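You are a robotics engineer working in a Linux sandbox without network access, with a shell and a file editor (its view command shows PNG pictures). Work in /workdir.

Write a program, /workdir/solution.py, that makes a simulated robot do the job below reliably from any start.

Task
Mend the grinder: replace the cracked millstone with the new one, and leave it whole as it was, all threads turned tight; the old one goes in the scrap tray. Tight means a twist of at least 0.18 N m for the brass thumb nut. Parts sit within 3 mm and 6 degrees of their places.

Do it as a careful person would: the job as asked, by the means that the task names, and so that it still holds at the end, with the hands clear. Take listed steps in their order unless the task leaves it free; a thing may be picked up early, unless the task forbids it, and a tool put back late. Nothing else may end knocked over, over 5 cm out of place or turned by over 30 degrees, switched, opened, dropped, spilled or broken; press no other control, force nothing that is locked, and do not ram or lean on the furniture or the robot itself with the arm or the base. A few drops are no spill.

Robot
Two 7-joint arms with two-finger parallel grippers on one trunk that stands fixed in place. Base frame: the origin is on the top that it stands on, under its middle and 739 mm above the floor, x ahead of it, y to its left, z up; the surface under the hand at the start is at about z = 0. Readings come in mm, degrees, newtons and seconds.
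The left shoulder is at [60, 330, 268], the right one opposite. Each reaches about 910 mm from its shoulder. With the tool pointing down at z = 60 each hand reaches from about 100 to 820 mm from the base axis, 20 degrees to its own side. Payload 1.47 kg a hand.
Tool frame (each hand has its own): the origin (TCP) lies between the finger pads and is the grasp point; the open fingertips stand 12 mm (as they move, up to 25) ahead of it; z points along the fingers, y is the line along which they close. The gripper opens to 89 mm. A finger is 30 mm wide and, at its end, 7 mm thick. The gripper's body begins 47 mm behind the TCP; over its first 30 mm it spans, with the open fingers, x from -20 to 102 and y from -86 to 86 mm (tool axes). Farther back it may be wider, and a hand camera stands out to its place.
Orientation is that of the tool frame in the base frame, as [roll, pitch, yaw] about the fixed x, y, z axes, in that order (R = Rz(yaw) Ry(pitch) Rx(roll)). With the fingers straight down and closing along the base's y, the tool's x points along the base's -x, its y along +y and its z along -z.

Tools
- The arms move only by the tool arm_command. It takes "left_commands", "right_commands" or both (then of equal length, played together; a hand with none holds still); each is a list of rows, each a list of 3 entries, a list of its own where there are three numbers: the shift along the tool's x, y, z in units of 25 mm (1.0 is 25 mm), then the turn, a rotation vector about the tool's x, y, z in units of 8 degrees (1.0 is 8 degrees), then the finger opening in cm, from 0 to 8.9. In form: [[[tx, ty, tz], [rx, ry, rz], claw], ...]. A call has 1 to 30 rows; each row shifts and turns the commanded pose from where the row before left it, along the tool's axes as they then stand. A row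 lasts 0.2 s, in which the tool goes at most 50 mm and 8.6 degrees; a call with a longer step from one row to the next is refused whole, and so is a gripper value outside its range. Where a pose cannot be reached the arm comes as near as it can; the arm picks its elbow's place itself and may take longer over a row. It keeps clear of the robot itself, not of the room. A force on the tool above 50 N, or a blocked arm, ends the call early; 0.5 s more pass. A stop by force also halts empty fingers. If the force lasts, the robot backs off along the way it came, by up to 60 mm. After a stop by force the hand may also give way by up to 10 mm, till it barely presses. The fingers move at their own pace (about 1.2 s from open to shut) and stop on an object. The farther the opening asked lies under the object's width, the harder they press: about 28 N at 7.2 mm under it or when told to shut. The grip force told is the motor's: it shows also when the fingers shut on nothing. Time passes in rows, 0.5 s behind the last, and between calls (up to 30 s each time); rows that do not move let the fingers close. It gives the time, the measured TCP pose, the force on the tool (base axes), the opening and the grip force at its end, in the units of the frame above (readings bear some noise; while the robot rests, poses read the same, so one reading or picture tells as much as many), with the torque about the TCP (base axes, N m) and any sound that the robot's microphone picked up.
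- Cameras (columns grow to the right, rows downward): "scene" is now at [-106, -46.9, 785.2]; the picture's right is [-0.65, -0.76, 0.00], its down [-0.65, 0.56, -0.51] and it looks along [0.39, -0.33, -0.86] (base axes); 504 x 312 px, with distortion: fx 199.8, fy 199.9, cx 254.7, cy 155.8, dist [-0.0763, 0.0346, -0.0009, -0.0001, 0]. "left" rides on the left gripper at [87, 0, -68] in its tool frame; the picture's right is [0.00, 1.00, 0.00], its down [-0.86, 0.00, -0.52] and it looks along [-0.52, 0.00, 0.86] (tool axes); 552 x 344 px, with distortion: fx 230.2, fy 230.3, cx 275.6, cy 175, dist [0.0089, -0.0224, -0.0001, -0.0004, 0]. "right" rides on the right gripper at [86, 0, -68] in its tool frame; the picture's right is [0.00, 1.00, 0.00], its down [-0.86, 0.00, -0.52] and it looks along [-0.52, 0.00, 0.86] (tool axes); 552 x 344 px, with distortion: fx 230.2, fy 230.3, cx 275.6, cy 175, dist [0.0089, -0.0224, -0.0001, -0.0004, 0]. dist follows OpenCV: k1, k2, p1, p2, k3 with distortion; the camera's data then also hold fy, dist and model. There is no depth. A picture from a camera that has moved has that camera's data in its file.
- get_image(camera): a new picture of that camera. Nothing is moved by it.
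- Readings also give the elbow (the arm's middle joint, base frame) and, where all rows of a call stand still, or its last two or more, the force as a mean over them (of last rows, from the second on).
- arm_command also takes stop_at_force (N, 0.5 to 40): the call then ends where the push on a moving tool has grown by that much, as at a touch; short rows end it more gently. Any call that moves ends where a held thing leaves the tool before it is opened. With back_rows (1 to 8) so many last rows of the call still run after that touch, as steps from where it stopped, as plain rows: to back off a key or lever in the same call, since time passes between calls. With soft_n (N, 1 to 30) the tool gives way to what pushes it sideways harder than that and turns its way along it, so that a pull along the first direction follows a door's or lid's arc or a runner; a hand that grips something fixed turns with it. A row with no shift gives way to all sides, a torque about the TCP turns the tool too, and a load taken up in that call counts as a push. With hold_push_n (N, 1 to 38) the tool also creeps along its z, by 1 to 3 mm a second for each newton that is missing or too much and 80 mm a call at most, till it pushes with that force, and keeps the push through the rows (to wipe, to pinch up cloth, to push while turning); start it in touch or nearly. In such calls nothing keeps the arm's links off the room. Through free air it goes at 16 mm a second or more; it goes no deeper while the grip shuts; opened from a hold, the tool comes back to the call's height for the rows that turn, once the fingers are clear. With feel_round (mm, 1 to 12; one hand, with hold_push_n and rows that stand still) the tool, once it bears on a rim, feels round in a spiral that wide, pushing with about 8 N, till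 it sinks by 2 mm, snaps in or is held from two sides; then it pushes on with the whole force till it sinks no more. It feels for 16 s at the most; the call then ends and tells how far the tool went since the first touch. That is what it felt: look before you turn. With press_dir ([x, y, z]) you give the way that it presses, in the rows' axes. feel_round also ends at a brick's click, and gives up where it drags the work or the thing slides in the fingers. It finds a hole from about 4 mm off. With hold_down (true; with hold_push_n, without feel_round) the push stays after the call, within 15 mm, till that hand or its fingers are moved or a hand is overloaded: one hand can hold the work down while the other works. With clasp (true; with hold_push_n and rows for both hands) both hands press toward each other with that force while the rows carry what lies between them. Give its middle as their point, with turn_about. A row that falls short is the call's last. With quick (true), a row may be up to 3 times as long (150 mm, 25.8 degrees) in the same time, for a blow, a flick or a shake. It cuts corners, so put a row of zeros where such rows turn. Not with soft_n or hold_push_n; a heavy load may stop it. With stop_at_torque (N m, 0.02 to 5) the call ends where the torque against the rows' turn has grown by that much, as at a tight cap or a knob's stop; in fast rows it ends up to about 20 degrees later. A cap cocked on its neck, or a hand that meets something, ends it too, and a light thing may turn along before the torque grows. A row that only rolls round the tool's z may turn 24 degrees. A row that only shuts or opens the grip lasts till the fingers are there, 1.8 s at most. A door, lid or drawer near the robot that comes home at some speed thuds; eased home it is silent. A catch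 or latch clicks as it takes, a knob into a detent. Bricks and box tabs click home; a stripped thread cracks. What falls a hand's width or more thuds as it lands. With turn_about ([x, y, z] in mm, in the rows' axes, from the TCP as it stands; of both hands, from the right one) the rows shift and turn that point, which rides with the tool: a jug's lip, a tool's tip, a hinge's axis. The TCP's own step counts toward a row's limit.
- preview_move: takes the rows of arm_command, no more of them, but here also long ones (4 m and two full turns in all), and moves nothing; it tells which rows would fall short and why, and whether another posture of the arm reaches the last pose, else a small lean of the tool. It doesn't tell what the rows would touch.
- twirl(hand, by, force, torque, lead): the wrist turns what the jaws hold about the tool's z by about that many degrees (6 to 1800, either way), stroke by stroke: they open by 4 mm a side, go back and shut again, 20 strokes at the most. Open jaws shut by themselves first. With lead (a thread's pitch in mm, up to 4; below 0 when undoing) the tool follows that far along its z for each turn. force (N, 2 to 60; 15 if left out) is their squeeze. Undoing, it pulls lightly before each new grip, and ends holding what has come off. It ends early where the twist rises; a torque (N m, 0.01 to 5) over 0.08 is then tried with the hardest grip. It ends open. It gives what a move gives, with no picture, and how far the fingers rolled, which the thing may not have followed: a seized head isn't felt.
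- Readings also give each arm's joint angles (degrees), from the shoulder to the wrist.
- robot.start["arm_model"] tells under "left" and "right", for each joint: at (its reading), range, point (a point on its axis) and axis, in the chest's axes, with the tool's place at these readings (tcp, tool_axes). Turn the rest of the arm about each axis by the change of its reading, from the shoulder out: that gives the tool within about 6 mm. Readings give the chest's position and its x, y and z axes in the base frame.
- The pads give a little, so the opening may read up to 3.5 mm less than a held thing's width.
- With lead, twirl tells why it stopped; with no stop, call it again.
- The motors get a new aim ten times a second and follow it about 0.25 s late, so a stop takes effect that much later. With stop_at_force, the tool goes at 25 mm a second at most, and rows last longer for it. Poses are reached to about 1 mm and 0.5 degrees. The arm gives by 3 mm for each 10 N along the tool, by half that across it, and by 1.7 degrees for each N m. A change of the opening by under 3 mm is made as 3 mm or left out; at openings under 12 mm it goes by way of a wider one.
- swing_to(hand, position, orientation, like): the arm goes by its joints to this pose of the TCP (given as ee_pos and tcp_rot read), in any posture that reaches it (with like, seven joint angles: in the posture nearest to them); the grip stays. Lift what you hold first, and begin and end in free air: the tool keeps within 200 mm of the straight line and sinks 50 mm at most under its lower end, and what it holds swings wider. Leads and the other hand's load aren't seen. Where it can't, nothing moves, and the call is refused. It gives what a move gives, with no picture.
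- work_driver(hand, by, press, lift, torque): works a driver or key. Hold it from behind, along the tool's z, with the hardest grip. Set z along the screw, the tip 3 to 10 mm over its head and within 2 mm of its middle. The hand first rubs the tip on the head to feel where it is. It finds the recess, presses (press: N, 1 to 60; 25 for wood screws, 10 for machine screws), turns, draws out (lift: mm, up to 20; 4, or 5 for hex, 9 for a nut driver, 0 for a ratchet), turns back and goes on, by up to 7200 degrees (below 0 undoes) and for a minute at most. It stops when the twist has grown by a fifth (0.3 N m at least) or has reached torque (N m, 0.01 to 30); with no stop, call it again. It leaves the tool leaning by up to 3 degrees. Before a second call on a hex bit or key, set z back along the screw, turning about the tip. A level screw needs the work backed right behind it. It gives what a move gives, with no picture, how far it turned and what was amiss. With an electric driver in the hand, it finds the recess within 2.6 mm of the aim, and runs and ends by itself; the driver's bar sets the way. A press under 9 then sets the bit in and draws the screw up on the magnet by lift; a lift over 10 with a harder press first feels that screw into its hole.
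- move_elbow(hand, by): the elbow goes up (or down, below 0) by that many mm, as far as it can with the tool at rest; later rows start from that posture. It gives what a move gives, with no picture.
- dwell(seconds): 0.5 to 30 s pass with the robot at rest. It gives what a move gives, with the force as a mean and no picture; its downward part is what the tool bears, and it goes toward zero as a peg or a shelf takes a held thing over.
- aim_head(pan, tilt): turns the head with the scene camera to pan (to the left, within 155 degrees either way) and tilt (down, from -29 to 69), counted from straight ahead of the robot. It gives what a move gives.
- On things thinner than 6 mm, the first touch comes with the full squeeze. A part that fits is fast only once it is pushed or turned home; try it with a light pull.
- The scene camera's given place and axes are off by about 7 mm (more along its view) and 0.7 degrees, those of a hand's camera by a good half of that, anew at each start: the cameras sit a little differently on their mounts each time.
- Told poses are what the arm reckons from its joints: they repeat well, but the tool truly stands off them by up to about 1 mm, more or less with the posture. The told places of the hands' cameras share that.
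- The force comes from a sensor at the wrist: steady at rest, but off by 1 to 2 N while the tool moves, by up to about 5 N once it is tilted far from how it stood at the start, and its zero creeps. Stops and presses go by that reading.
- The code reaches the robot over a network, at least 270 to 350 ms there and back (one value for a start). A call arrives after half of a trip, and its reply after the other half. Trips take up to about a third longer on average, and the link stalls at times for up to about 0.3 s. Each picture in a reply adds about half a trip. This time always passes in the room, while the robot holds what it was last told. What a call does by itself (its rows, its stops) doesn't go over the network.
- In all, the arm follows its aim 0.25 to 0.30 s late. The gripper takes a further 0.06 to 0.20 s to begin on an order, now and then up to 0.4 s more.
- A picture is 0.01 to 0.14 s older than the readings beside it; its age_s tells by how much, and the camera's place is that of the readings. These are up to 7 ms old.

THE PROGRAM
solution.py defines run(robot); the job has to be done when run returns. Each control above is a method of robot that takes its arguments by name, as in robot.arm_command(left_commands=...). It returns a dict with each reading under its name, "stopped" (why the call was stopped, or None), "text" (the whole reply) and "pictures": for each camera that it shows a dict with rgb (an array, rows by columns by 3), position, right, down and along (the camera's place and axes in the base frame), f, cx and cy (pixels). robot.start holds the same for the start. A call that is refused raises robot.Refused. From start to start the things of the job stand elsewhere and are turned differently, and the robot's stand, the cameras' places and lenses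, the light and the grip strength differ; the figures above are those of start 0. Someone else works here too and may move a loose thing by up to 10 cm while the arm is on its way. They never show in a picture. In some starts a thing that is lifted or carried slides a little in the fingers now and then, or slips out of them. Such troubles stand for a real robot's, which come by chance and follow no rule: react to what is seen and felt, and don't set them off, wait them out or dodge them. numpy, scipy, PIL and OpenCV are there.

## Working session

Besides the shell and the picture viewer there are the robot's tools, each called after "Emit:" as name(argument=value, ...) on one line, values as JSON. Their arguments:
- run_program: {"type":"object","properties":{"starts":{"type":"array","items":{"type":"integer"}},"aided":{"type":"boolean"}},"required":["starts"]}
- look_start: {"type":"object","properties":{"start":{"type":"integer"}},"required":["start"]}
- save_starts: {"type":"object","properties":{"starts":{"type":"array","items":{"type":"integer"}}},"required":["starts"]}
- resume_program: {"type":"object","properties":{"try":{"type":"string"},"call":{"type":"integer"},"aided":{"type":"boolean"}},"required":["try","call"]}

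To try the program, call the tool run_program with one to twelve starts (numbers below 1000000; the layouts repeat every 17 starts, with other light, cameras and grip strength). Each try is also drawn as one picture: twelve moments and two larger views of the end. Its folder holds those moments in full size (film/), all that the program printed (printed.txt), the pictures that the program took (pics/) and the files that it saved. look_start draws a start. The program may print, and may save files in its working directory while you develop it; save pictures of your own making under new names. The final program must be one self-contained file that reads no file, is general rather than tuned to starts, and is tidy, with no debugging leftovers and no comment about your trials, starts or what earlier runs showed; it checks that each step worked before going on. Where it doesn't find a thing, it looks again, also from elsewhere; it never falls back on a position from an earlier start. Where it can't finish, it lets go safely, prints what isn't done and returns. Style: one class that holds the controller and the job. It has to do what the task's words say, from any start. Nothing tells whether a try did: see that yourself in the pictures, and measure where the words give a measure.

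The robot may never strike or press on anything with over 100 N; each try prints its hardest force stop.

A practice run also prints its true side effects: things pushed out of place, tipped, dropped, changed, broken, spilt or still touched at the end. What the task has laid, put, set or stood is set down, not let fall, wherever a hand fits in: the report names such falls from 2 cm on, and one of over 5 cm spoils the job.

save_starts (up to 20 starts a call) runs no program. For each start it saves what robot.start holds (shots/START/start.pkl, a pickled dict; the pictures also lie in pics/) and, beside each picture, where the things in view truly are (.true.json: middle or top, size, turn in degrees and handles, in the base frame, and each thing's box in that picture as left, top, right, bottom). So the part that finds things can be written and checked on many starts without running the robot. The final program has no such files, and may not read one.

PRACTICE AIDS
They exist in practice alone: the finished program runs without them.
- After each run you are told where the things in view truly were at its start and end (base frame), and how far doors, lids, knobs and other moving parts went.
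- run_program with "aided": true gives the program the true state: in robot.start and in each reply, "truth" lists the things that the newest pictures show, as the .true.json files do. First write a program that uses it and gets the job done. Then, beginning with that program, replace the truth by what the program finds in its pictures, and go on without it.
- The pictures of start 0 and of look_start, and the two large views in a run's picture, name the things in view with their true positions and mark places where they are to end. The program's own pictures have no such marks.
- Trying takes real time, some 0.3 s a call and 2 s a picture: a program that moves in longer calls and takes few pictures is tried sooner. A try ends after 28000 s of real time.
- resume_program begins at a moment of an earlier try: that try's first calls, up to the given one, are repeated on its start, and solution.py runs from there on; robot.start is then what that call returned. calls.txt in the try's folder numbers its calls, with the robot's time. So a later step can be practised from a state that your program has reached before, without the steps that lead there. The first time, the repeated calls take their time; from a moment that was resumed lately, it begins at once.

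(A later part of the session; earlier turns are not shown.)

View /workdir/view/b.png

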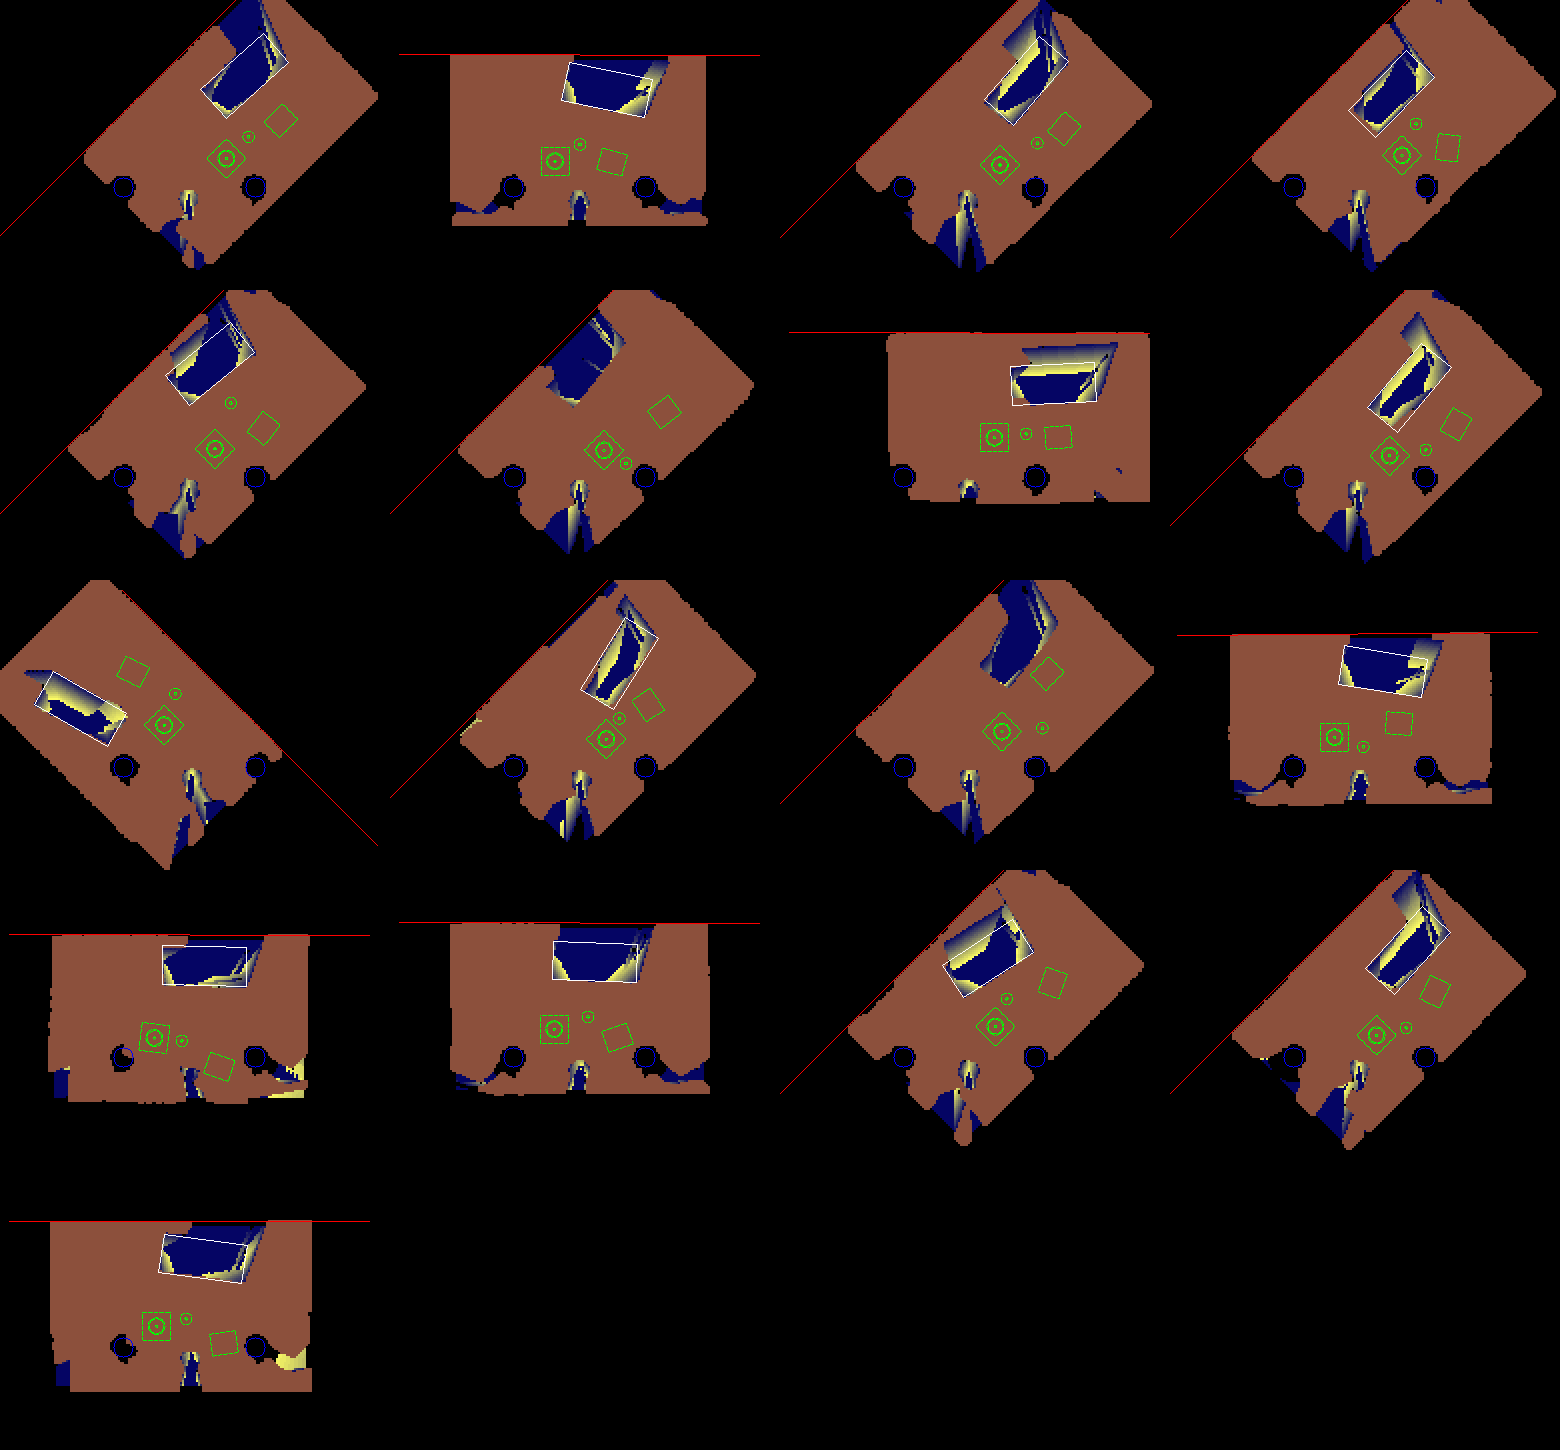

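```bash
cd /workdir; ls; ls dev src runs; wc src/*.py
```

```text
dev
pics
runs
shots
solution.py
src
start0
view
dev:
c1.py
data.py
e1.py
e2.py
e3.py
e4.py
e5.py
e6.py
e7.py
e8.py
e9.py
fake.py
k1.py
kin.py
lay.py
lib.py
ml.py
mont.py
mounts.pkl
ov.py
rect.py
t1.py
t2.py
t3.py
t4.py
t5.py
t6.py

runs:
002_start1
003_start1
004_start1
005_start1
006_start1
007_start1
008_start1
009_start1
010_start1
011_start1
012_start1
013_start0
013_start1
013_start2
013_start3
013_start4
013_start5
013_start6
013_start7
013_start8
014_start10
014_start11
014_start12
014_start13
014_start14
014_start15
014_start16
014_start9
015_start1
015_start18

src:
a_head.py
b_job.py
  425  3105 21875 src/a_head.py
  809  4798 43782 src/b_job.py
 1234  7903 65657 total
```

```bash
cd /workdir; cat src/a_head.py
```

```text
"""Mend the grinder: strip it, swap the cracked millstone for the new one, and build it up again.

Lengths are in mm, angles in degrees, places in the base frame, unless a name says otherwise.
"""
from types import SimpleNamespace

import cv2
import numpy as np
from scipy import ndimage
from scipy.spatial.transform import Rotation

HANDS = ("left", "right")
UP = np.array([0.0, 0.0, 1.0])

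# Shapes stand on their origin. A turned piece is (x of its axis, rows of (z, inner radius, outer radius)),
# a block is (x from, x to, half its width, z from, z to).
STONE = dict(turned=[(0, [(0, 6.5, 29), (18, 6.5, 29)])], blocks=[])
SHAPES = {
    "base": dict(turned=[(0, [(73, 36.3, 42.3), (91, 36.3, 42.3)]), (0, [(85, 0, 5.5), (199, 0, 5.5)]),
                         (0, [(209.5, 0, 2.7), (218, 0, 2.7)])],
                 blocks=[(-70, 70, 70, 0, 16), (-4, 4, 4, 199, 209.5)], filler=[(0, [(16, 0, 50), (24, 0, 50), (50, 0, 24), (73, 0, 24), (73.1, 0, 37), (85, 0, 37)])]),
    "cracked millstone": STONE,
    "new millstone": STONE,
    "runner stone": STONE,
    "cover": dict(turned=[(0, [(0, 32, 35.5), (38, 32, 35.5), (44, 30, 33), (46, 16, 19.5), (62, 16, 19.5)])], blocks=[]),
    "hopper": dict(turned=[(0, [(0, 13, 15.2), (10, 13, 15.6), (30, 26.5, 29), (56, 26.5, 29)])], blocks=[]),
    "crank": dict(turned=[(0, [(0, 0, 11), (12, 0, 11)]), (72, [(4, 0, 11), (40, 0, 11)])], blocks=[(9, 83, 6, 0, 4)]),
    "nut": dict(turned=[(0, [(0, 2.8, 13.8), (16, 2.8, 13.8)])], blocks=[]),
    "tray": dict(turned=[], blocks=[(-65, 65, 55, 0, 22)]),
}
GRINDER_BULK = dict(turned=[(0, [(50, 0, 72), (88, 0, 72)]), (0, [(88, 0, 14), (218, 0, 14)])], blocks=[])
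ARM_FOOT = dict(turned=[(0, [(0, 0, 66), (15, 0, 66)]), (0, [(0, 0, 48), (270, 0, 48)])], blocks=[])
SEATS = {"base": 0, "cracked millstone": 85, "new millstone": 85, "runner stone": 103, "cover": 85, "hopper": 135,
         "crank": 199, "nut": 211}


def turn(rotvec):
    return Rotation.from_rotvec(rotvec, degrees=True).as_matrix()


def wrap(angle):
    return (angle + 180) % 360 - 180


def heading(vector):
    return np.degrees(np.arctan2(vector[1], vector[0]))


def bearing(angle):
    return np.array([np.cos(np.radians(angle)), np.sin(np.radians(angle)), 0.0])


def lifted(height):
    return np.array([0, 0, height, 0, 0], float)


def stacked(names, drawn=None, lift=0):
    """The shape of the named parts, each in its seat. Those that aren't drawn only hide what lies behind them."""
    shape = dict(turned=[], blocks=[], filler=[], packing=[])
    for name in names:
        rise, hidden = SEATS[name] + lift, drawn is not None and name not in drawn
        for kind in ("turned", "filler"):
            shape["filler" if hidden else kind] += [(x, [(z + rise, a, b) for z, a, b in rows])
                                                    for x, rows in SHAPES[name].get(kind, [])]
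        shape["packing" if hidden else "blocks"] += [(x0, x1, y, z0 + rise, z1 + rise)
                                                     for x0, x1, y, z0, z1 in SHAPES[name]["blocks"]]
    return shape


def within(shape, points, skin=0.25):
    """Which points lie in the shape's material, by more than skin."""
    x, y, z = np.moveaxis(points, -1, 0)
    inside = np.zeros(x.shape, bool)
    for axis, rows in shape["turned"] + shape.get("filler", []):
        zs, inner, outer = np.transpose(rows)
        radius = np.hypot(x - axis, y)
        inside |= ((z > zs[0] + skin) & (z < zs[-1] - skin)
                   & (radius < np.interp(z, zs, outer) - skin) & (radius > np.interp(z, zs, inner) - 1e-6))
    for x0, x1, half, z0, z1 in shape["blocks"] + shape.get("packing", []):
        inside |= (x > x0 + skin) & (x < x1 - skin) & (np.abs(y) < half - skin) & (z > z0 + skin) & (z < z1 - skin)
    return inside


def outline(shape, eye, spacing):
    """Points and tangents along the shape's rims and limbs, as far as the shape leaves them in sight of the eye."""
    points, tangents = [], []

    def line(a, b):
        a, b = np.array(a, float), np.array(b, float)
        count = max(1, int(np.linalg.norm(b - a) / spacing))
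        points.append(a + (b - a) * (np.arange(count)[:, None] + 0.5) / count)
        tangents.append(np.tile((b - a) / np.linalg.norm(b - a), (count, 1)))

    for axis, rows in shape["turned"]:
        centre = np.array([axis, 0.0, 0.0])
        rims = [(z, outer) for z, _, outer in rows] + [rows[-1][:2]] * (rows[-1][1] > 0)
        for z, radius in rims:
            angles = np.linspace(0, 2 * np.pi, max(12, int(2 * np.pi * radius / spacing)), endpoint=False)
            spokes = np.c_[np.cos(angles), np.sin(angles), 0 * angles]
            points.append(centre + radius * spokes + z * UP)
            tangents.append(np.cross(UP, spokes))
        off = eye - centre
        for (z0, _, r0), (z1, _, r1) in zip(rows, rows[1:]):
            cosine = (r0 + (r1 - r0) * (eye[2] - z0) / (z1 - z0)) / max(np.hypot(*off[:2]), 1e-6)
            for side in (-1, 1) if abs(cosine) < 1 else ():
                spoke = bearing(heading(off) + side * np.degrees(np.arccos(cosine)))
                line(centre + r0 * spoke + z0 * UP, centre + r1 * spoke + z1 * UP)
    for x0, x1, half, z0, z1 in shape["blocks"]:
        corners = [(x0, -half), (x1, -half), (x1, half), (x0, half)]
        for a, b in zip(corners, corners[1:] + corners[:1]):
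            line((*a, z1), (*b, z1))
            line((*a, z0), (*b, z0))
    points, tangents = np.vstack(points), np.vstack(tangents)
    rays = eye - points
    rays /= np.linalg.norm(rays, axis=1, keepdims=True)
    reach = np.r_[np.arange(1.5, 60, 1.5), np.arange(60, 240, 3.0)]
    clear = ~within(shape, points[:, None] + reach[:, None] * rays[:, None]).any(1)
    return points[clear], tangents[clear]


def project(view, points, mount=None):
    """The pixels of base-frame points. mount is the camera's offset from its told place: a shift and a turn."""
    mount = view.mount if mount is None else mount
    local = ((points - view.position) @ view.axes.T - mount[:3]) @ turn(mount[3:])
    depth = np.maximum(local[..., 2], 1e-3)
    x, y = np.clip(local[..., 0] / depth, -2, 2), np.clip(local[..., 1] / depth, -2, 2)
    k1, k2, p1, p2, k3 = view.dist
    r2 = x * x + y * y
    radial = 1 + r2 * (k1 + r2 * (k2 + r2 * k3))
    return np.stack([view.f * (x * radial + 2 * p1 * x * y + p2 * (r2 + 2 * x * x)) + view.cx,
                     view.fy * (y * radial + p1 * (r2 + 2 * y * y) + 2 * p2 * x * y) + view.cy], -1)


def sample(image, pixels, outside=0.0):
    """The image's values at the pixels, between its grid points too."""
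    flat = pixels.reshape(-1, 2).astype(np.float32)
    count = len(flat)
    grid = np.resize(flat, (count // 1024 + 1, 1024, 2))
    values = cv2.remap(image, grid, None, cv2.INTER_LINEAR, borderValue=(outside,) * 4)
    return values.reshape(-1, *image.shape[2:])[:count].reshape(pixels.shape[:-1] + image.shape[2:])


def upright(position, yaw=0.0):
    """The pose (origin, axes) of a thing that stands level."""
    return np.array(position, float), turn(yaw * UP)


def shifted(pose, step):
    """The pose after a step (shift, rotation vector) in its own axes."""
    return pose[0] + pose[1] @ step[:3], pose[1] @ turn(step[3:])


def fingertip(opening):
    """How far the fingertips stand ahead of the TCP."""
    return np.interp(opening, [0, 28, 58, 71, 89], [25, 24.8, 21.2, 18.2, 12])


def in_sight(view, shape, pose, spacing):
    """The outline of the posed shape, in its own axes, that lies in the picture and not behind the fingers."""
    origin, axes = pose
    eye = view.position + view.mount[:3] @ view.axes
    points, tangents = outline(shape, (eye - origin) @ axes, spacing)
    world = points @ axes.T + origin
    pixels = project(view, world)
    keep = (pixels > 5).all(1) & (pixels < np.array(view.rgb.shape[1::-1]) - 6).all(1)
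    if view.tool is not None:
        rays = world - eye
        length = np.linalg.norm(rays, axis=1, keepdims=True)
        along = np.minimum(np.linspace(50, 170, 41), length)[..., None] * (rays / length)[:, None]
        if view.load and view.load[0] is not shape:
            keep &= gap_to(*view.load, eye + along).min(1) > 2
        x, y, z = np.moveaxis((eye + along - view.tool[0]) @ view.tool[1], -1, 0)
        depth = fingertip(view.opening) - z
        side = np.abs(y) - view.opening / 2
        keep &= ~((np.abs(x) < 17) & (depth > -2) & (side > -1.5) & (side < 10 + 0.25 * depth)).any(1)
    return points[keep], tangents[keep]


def across(view, world, tangents):
    """The pixels of edge points, and the directions across the edge there."""
    pixels = project(view, world)
    along = project(view, world + 0.5 * tangents) - pixels
    along /= np.linalg.norm(along, axis=-1, keepdims=True) + 1e-9
    return pixels, np.stack([-along[..., 1], along[..., 0]], -1)


def edge_field(rgb):
    """The structure tensor of the picture's colours, relative to the local brightness."""
    image = cv2.GaussianBlur(rgb.astype(np.float32), (0, 0), 0.9)
    scale = 1 / (cv2.GaussianBlur(image.mean(-1), (0, 0), 3) + 25)[..., None]
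    gx, gy = (cv2.Sobel(image, cv2.CV_32F, dx, 1 - dx) * scale / 8 for dx in (1, 0))
    return np.stack([(gx * gx).sum(-1), (gx * gy).sum(-1), (gy * gy).sum(-1)], -1)


def edge_scores(views, shape, pose, steps):
    """For each step from the pose, the share of the shape's outline that falls on edges of the pictures."""
    total, count = np.zeros(len(steps)), 0
    turns = np.swapaxes(pose[1] @ turn(steps[:, 3:]), 1, 2)
    origins = pose[0] + steps[:, :3] @ pose[1].T
    for view in views:
        points, tangents = in_sight(view, shape, pose, 5.0)
        if len(points):
            pixels, normals = across(view, points @ turns + origins[:, None], tangents @ turns)
            xx, xy, yy = np.moveaxis(sample(view.edges, pixels), -1, 0)
            square = xx * normals[..., 0] ** 2 + 2 * xy * normals[..., 0] * normals[..., 1] + yy * normals[..., 1] ** 2
            strength = np.sqrt(np.abs(square)) - np.sqrt(np.abs(xx + yy - square))
            total += np.tanh(np.maximum(strength, 0) / 0.06).sum(1)
            count += len(points)
    return total / max(count, 1)


def nearest_edges(view, pixels, normals, width):
    """For each edge point, the distance in pixels to the picture's nearest clear edge, and how clear that is."""
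    offsets = np.arange(-4.5, 4.6, 0.5)
    tangents = np.stack([normals[:, 1], -normals[:, 0]], -1)
    strip = (pixels[:, None, None] + offsets[:, None, None] * normals[:, None, None]
             + np.arange(-2, 3)[:, None] * tangents[:, None, None])
    profile = ndimage.gaussian_filter1d(sample(view.rgb, strip).mean(2), 1.0, axis=1)
    slope = np.linalg.norm(np.gradient(profile, 0.5, axis=1), axis=-1) / (profile.mean((1, 2))[:, None] + 25)
    before, here, after = slope[:, :-2], slope[:, 1:-1], slope[:, 2:]
    peaks = (here >= before) & (here > after)
    merit = peaks * np.sqrt(here) * np.exp(-0.5 * (offsets[1:-1] / width) ** 2)
    index = np.arange(len(pixels)), merit.argmax(1)
    a, b, c = before[index], here[index], after[index]
    distance = offsets[1:-1][index[1]] + 0.25 * (a - c) / np.minimum(a - 2 * b + c, -1e-9)
    return np.where(peaks[index], distance, 0), peaks[index] * b * b / (b * b + 0.06 ** 2)


def fit(views, shape, pose, slack, start=None, mount_slack=None):
    """Lay the shape's outline on the pictures' edges.

    slack tells how far the pose may give along and about its own axes, start is a first step from it; with
    mount_slack the camera's mount is fitted too. Gives the pose, the share of the outline on edges and the mount.
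    """
    spread = np.r_[slack, np.zeros(6) if mount_slack is None else mount_slack]
    free = np.flatnonzero(spread)
    state = np.r_[np.zeros(6) if start is None else start, views[0].mount]
    support = 0.0

    def pixels_at(view, points, values):
        origin, axes = shifted(pose, values[:6])
        return project(view, points @ axes.T + origin, None if mount_slack is None else values[6:])

    for width in (2.5, 2.0, 1.5, 1.2, 1.0, 1.0):
        slopes, gaps, clarity = [], [], []
        for view in views:
            points, tangents = in_sight(view, shape, shifted(pose, state[:6]), 2.0)
            if not len(points):
                continue
            pixels = pixels_at(view, points, state)
            along = pixels_at(view, points + 0.5 * tangents, state) - pixels
            normals = along[:, ::-1] * [-1, 1] / (np.linalg.norm(along, axis=1, keepdims=True) + 1e-9)
            gap, clear = nearest_edges(view, pixels, normals, width)
            slopes.append(np.transpose([((pixels_at(view, points, state + 0.01 * np.eye(12)[i]) - pixels)
                                         * normals).sum(1) / 0.01 for i in free]))
            gaps.append(gap)
            clarity.append(clear * np.minimum(np.linalg.norm(along, axis=1), 1))
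        if not gaps:
            break
        slopes, gaps, clarity = np.vstack(slopes), np.concatenate(gaps), np.concatenate(clarity)
        step = np.zeros(len(free))
        for _ in range(8):
            weights = clarity / (1 + ((gaps - slopes @ step) / (0.45 * width)) ** 2) ** 2
            step = np.linalg.solve(slopes.T * weights @ slopes + np.diag(spread[free] ** -2.0),
                                   slopes.T @ (weights * gaps) - state[free] / spread[free] ** 2)
        state[free] += step
        support = np.mean((np.abs(gaps - slopes @ step) < 0.8) * (clarity > 0.12))
    return shifted(pose, state[:6]), support, state[6:]


def lattice(*ranges):
    """All steps on a grid; each range is (reach to either side, spacing), or None where the step stays zero."""
    axes = [np.zeros(1) if r is None else np.arange(-int(r[0] / r[1]), int(r[0] / r[1]) + 1) * r[1] for r in ranges]
    axes += [np.zeros(1)] * (6 - len(axes))
    return np.stack(np.meshgrid(*axes, indexing="ij"), -1).reshape(-1, 6)


def match(views, shape, pose, reach, twist):
    """The pose within reach and twist of the given one at which the shape's outline suits best, and its score."""
    spacing = 1.0 if reach < 12 else 2.0
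    steps = lattice((reach, spacing), (reach, spacing), None, None, None, (twist, 3))
    scores = np.concatenate([edge_scores(views, shape, pose, part) for part in np.array_split(steps, len(steps) // 1500 + 1)])
    return shifted(pose, steps[scores.argmax()]), scores.max()


def ring(radius, z, count=8):
    return np.array([radius * bearing(360 * k / count) + z * UP for k in range(count)])


def frame(half_x, half_y, z):
    return np.array([(x * half_x, y * half_y, z) for x in (-1, -0.5, 0, 0.5, 1) for y in (-1, -0.5, 0, 0.5, 1)
                     if 1 in (abs(x), abs(y))])


# What a thing looks like from afar: groups of points in its own axes, each with the tint that shows there.
STONE_LOOK = [("pale", ring(17, 18)), ("table", ring(41, 9, 12))]
LOOKS = {
    "base": [("green", np.vstack([ring(38, 88), ring(42, 25)])), ("other", frame(58, 58, 16))],
    "cracked millstone": [("light", ring(17, 18)), ("table", ring(41, 9, 12))],
    "new millstone": STONE_LOOK,
    "runner stone": STONE_LOOK,
    "cover": [("green", ring(26, 44)), ("table", ring(56, 25, 12))],
    "hopper": [("brass", ring(20, 50)), ("table", ring(48, 30, 12))],
    "crank": [("pale", np.array([(-6, 0, 12), (7, 0, 12), (22, 0, 4), (34, 0, 4), (46, 0, 4)])),
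              ("table", np.array([(x, y, 2) for x in (0, 20, 40) for y in (-20, 20)] + [(-22, 0, 6)]))],
    "nut": [("brass", ring(8, 16)), ("table", ring(27, 8, 12))],
    "tray": [("pale", np.vstack([frame(50, 40, 8), ring(18, 4)])), ("table", frame(80, 70, 10))],
}
# How far a thing's yaw matters: it looks the same again after this turn.
PERIODS = {"base": 90, "crank": 360, "tray": 180}

LEAN = 38
# Width between the pads, height of the fingers' lowest corner over the part's foot, and lean on the grinder.
GRIPS = {"nut": (27, 2.0, 0), "crank": (12, 0.5, 0), "hopper": (58, 33, LEAN), "cover": (71, 26, LEAN),
         "runner stone": (58, 4, LEAN), "cracked millstone": (58, 9.5, LEAN), "new millstone": (58, 9.5, LEAN)}
CRANK_GRIP = 28
# Heights of a part's foot at which it can catch on its way down the spindle.
LEDGES = {"nut": (), "crank": (209.5,), "hopper": (147,), "cover": (91,), "runner stone": (209.5, 199),
          "new millstone": (209.5, 199)}
SPINDLE_TOP = 218
OVER_SPINDLE = 233
HOVER = 85
TRAY_FLOOR = 4
FOUND = (0.5, 0.25)
SEARCH = np.array([(0, 0), (0, 0), (1, 0), (-1, 0), (0, 1), (0, -1), (1, 1), (-1, -1), (1, -1), (-1, 1), (2, 0), (-2, 0)], float)

GRID_ORIGIN, GRID_SIZE, GRID_STEP = np.array([-500.0, -1100.0, 5.0]), (160, 220, 29), 10.0


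def tint_maps(rgb, table):
    """For each tint, how much each pixel has it. table is the table's colour as this camera sees it."""
    red, yellow, bright = np.moveaxis(colour(rgb) - table, -1, 0)

    def above(values, limit):
        return np.clip(0.5 + (values - limit) / 0.08, 0, 1).astype(np.float32)

    is_table = above(red, -0.18) * above(-yellow, -0.3)
    green, brass = above(-red, 0.5), above(yellow, 0.35) * above(red, -0.3)
    pale = (1 - is_table) * (1 - green) * (1 - brass) * above(bright, -0.7)
    return dict(bright=np.ascontiguousarray(bright, np.float32), table=is_table, other=1 - is_table, green=green, brass=brass, pale=pale,
                light=np.maximum(pale, above(bright, 0.2) * (1 - brass)))


def colour(rgb):
    """Redness, yellowness and brightness of each pixel, on a log scale."""
    logs = np.log(cv2.GaussianBlur(rgb, (0, 0), 0.8) + 6)
    return np.stack([logs[..., 0] - logs[..., 1], logs[..., 1] - logs[..., 2], logs.mean(-1)], -1)


def likeness(view, name, origins, axes):
    """How well the tints around each origin suit the named thing, from 0 to 1."""
    score = 1.0
    for tint, points in LOOKS[name]:
        score = score * sample(view.tints[tint], project(view, origins[..., None, :] + points @ axes.T)).mean(-1)
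    return score


def gap_to(shape, pose, points):
    """The distance of the points from the posed shape, taken as solid."""
    x, y, z = np.moveaxis((points - pose[0]) @ pose[1], -1, 0)
    gaps = []
    for axis, rows in shape["turned"] + shape.get("filler", []):
        for (z0, _, r0), (z1, _, r1) in zip(rows, rows[1:]):
            gaps.append(np.hypot(np.maximum(np.hypot(x - axis, y) - max(r0, r1), 0), z - np.clip(z, z0, z1)))
    for x0, x1, half, z0, z1 in shape["blocks"]:
        gaps.append(np.linalg.norm([x - np.clip(x, x0, x1), y - np.clip(y, -half, half), z - np.clip(z, z0, z1)], axis=0))
    return np.min(gaps, 0)


def attitudes(stances):
    """The tool's axes at each stance = (x, y, z, yaw, lean)."""
    yaw, lean = np.radians(stances[..., 3]), np.radians(stances[..., 4])
    out, zero = np.stack([np.cos(yaw), np.sin(yaw), 0 * yaw], -1), 0 * yaw
    cos, sin = np.cos(lean)[..., None], np.sin(lean)[..., None]
    return np.stack([cos * out - sin * UP, np.stack([np.sin(yaw), -np.cos(yaw), zero], -1), -sin * out - cos * UP], -1)


def arm_frames(arm, joints):
    """The tool's place and axes, and a point and the axis of each joint, for each row of joint angles."""
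    axes, shift = np.tile(np.eye(3), (len(joints), 1, 1)), np.zeros((len(joints), 3))
    points, directions = [], []
    for k in range(7):
        points.append(axes @ arm.points[k] + shift)
        directions.append(axes @ arm.axes[k])
        axes = axes @ turn((joints[:, k] - arm.at[k])[:, None] * arm.axes[k])
        shift = points[-1] - axes @ arm.points[k]
    return axes @ arm.tcp + shift, axes @ arm.tool, np.stack(points, 1), np.stack(directions, 1)


def postures(arm, joints, paths):
    """The joint angles along each path of stances when the arm moves least, and whether it gets there."""
    joints = np.array(np.broadcast_to(joints, (len(paths), 7)), float)
    found, reached = [], []
    for stances in np.swapaxes(paths, 0, 1):
        for _ in range(3):
            tcp, axes, points, directions = arm_frames(arm, joints)
            error = np.c_[(stances[:, :3] - tcp) / 300,
                          Rotation.from_matrix(attitudes(stances) @ np.swapaxes(axes, 1, 2)).as_rotvec()]
            slopes = np.concatenate([np.cross(directions, tcp[:, None] - points) / 300, directions], -1)
            step = slopes @ np.linalg.solve(np.swapaxes(slopes, 1, 2) @ slopes + 1e-3 * np.eye(6), error[..., None])
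            joints = np.clip(joints + np.degrees(np.clip(step[..., 0], -0.3, 0.3)), *arm.limits)
        found.append(joints)
        reached.append(np.abs(error).max(1) < 0.01)
    return np.stack(found, 1), np.stack(reached, 1)


def arm_balls(arm, joints):
    """Balls (centres, radii) that cover the arm from its shoulder to its wrist."""
    _, _, points, directions = arm_frames(arm, joints.reshape(-1, 7))
    shoulder, elbow, wrist, last = points[:, 1], points[:, 3], points[:, 5], points[:, 6]
    bend = wrist + directions[:, 4] * ((elbow - wrist) * directions[:, 4]).sum(-1, keepdims=True)
    balls = [(shoulder + (elbow - shoulder) * t, 68) for t in (0, 0.25, 0.5, 0.75, 1)]
    balls += [(bend + (wrist - bend) * t, 55) for t in (0, 0.25, 0.5, 0.75, 1)] + [(last, 50)]
    centres = np.stack([centre for centre, _ in balls], 1)
    return centres.reshape(joints.shape[:-1] + centres.shape[1:]), np.array([radius for _, radius in balls])


def hand_balls(opening):
    """Balls (x, y, z, radius) in the tool's axes that cover the hand and its camera."""
    pad, tip = opening / 2, fingertip(opening)
    side = [(x, pad + 5, tip - depth, 7) for x in (-9, 9) for depth in (6, 18, 30)]
    side += [(0, pad + 8, tip - 45, 16), (0, pad + 20, -48, 20), (0, 45, -72, 26), (0, 25, -105, 38),
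             (84, 26, -74, 20), (55, 15, -100, 25)]
    middle = [(84, 0, -74, 20), (-10, 0, -135, 48), (0, 0, -190, 46)]
    return np.array(side + [(x, -y, z, radius) for x, y, z, radius in side] + middle, float)
```

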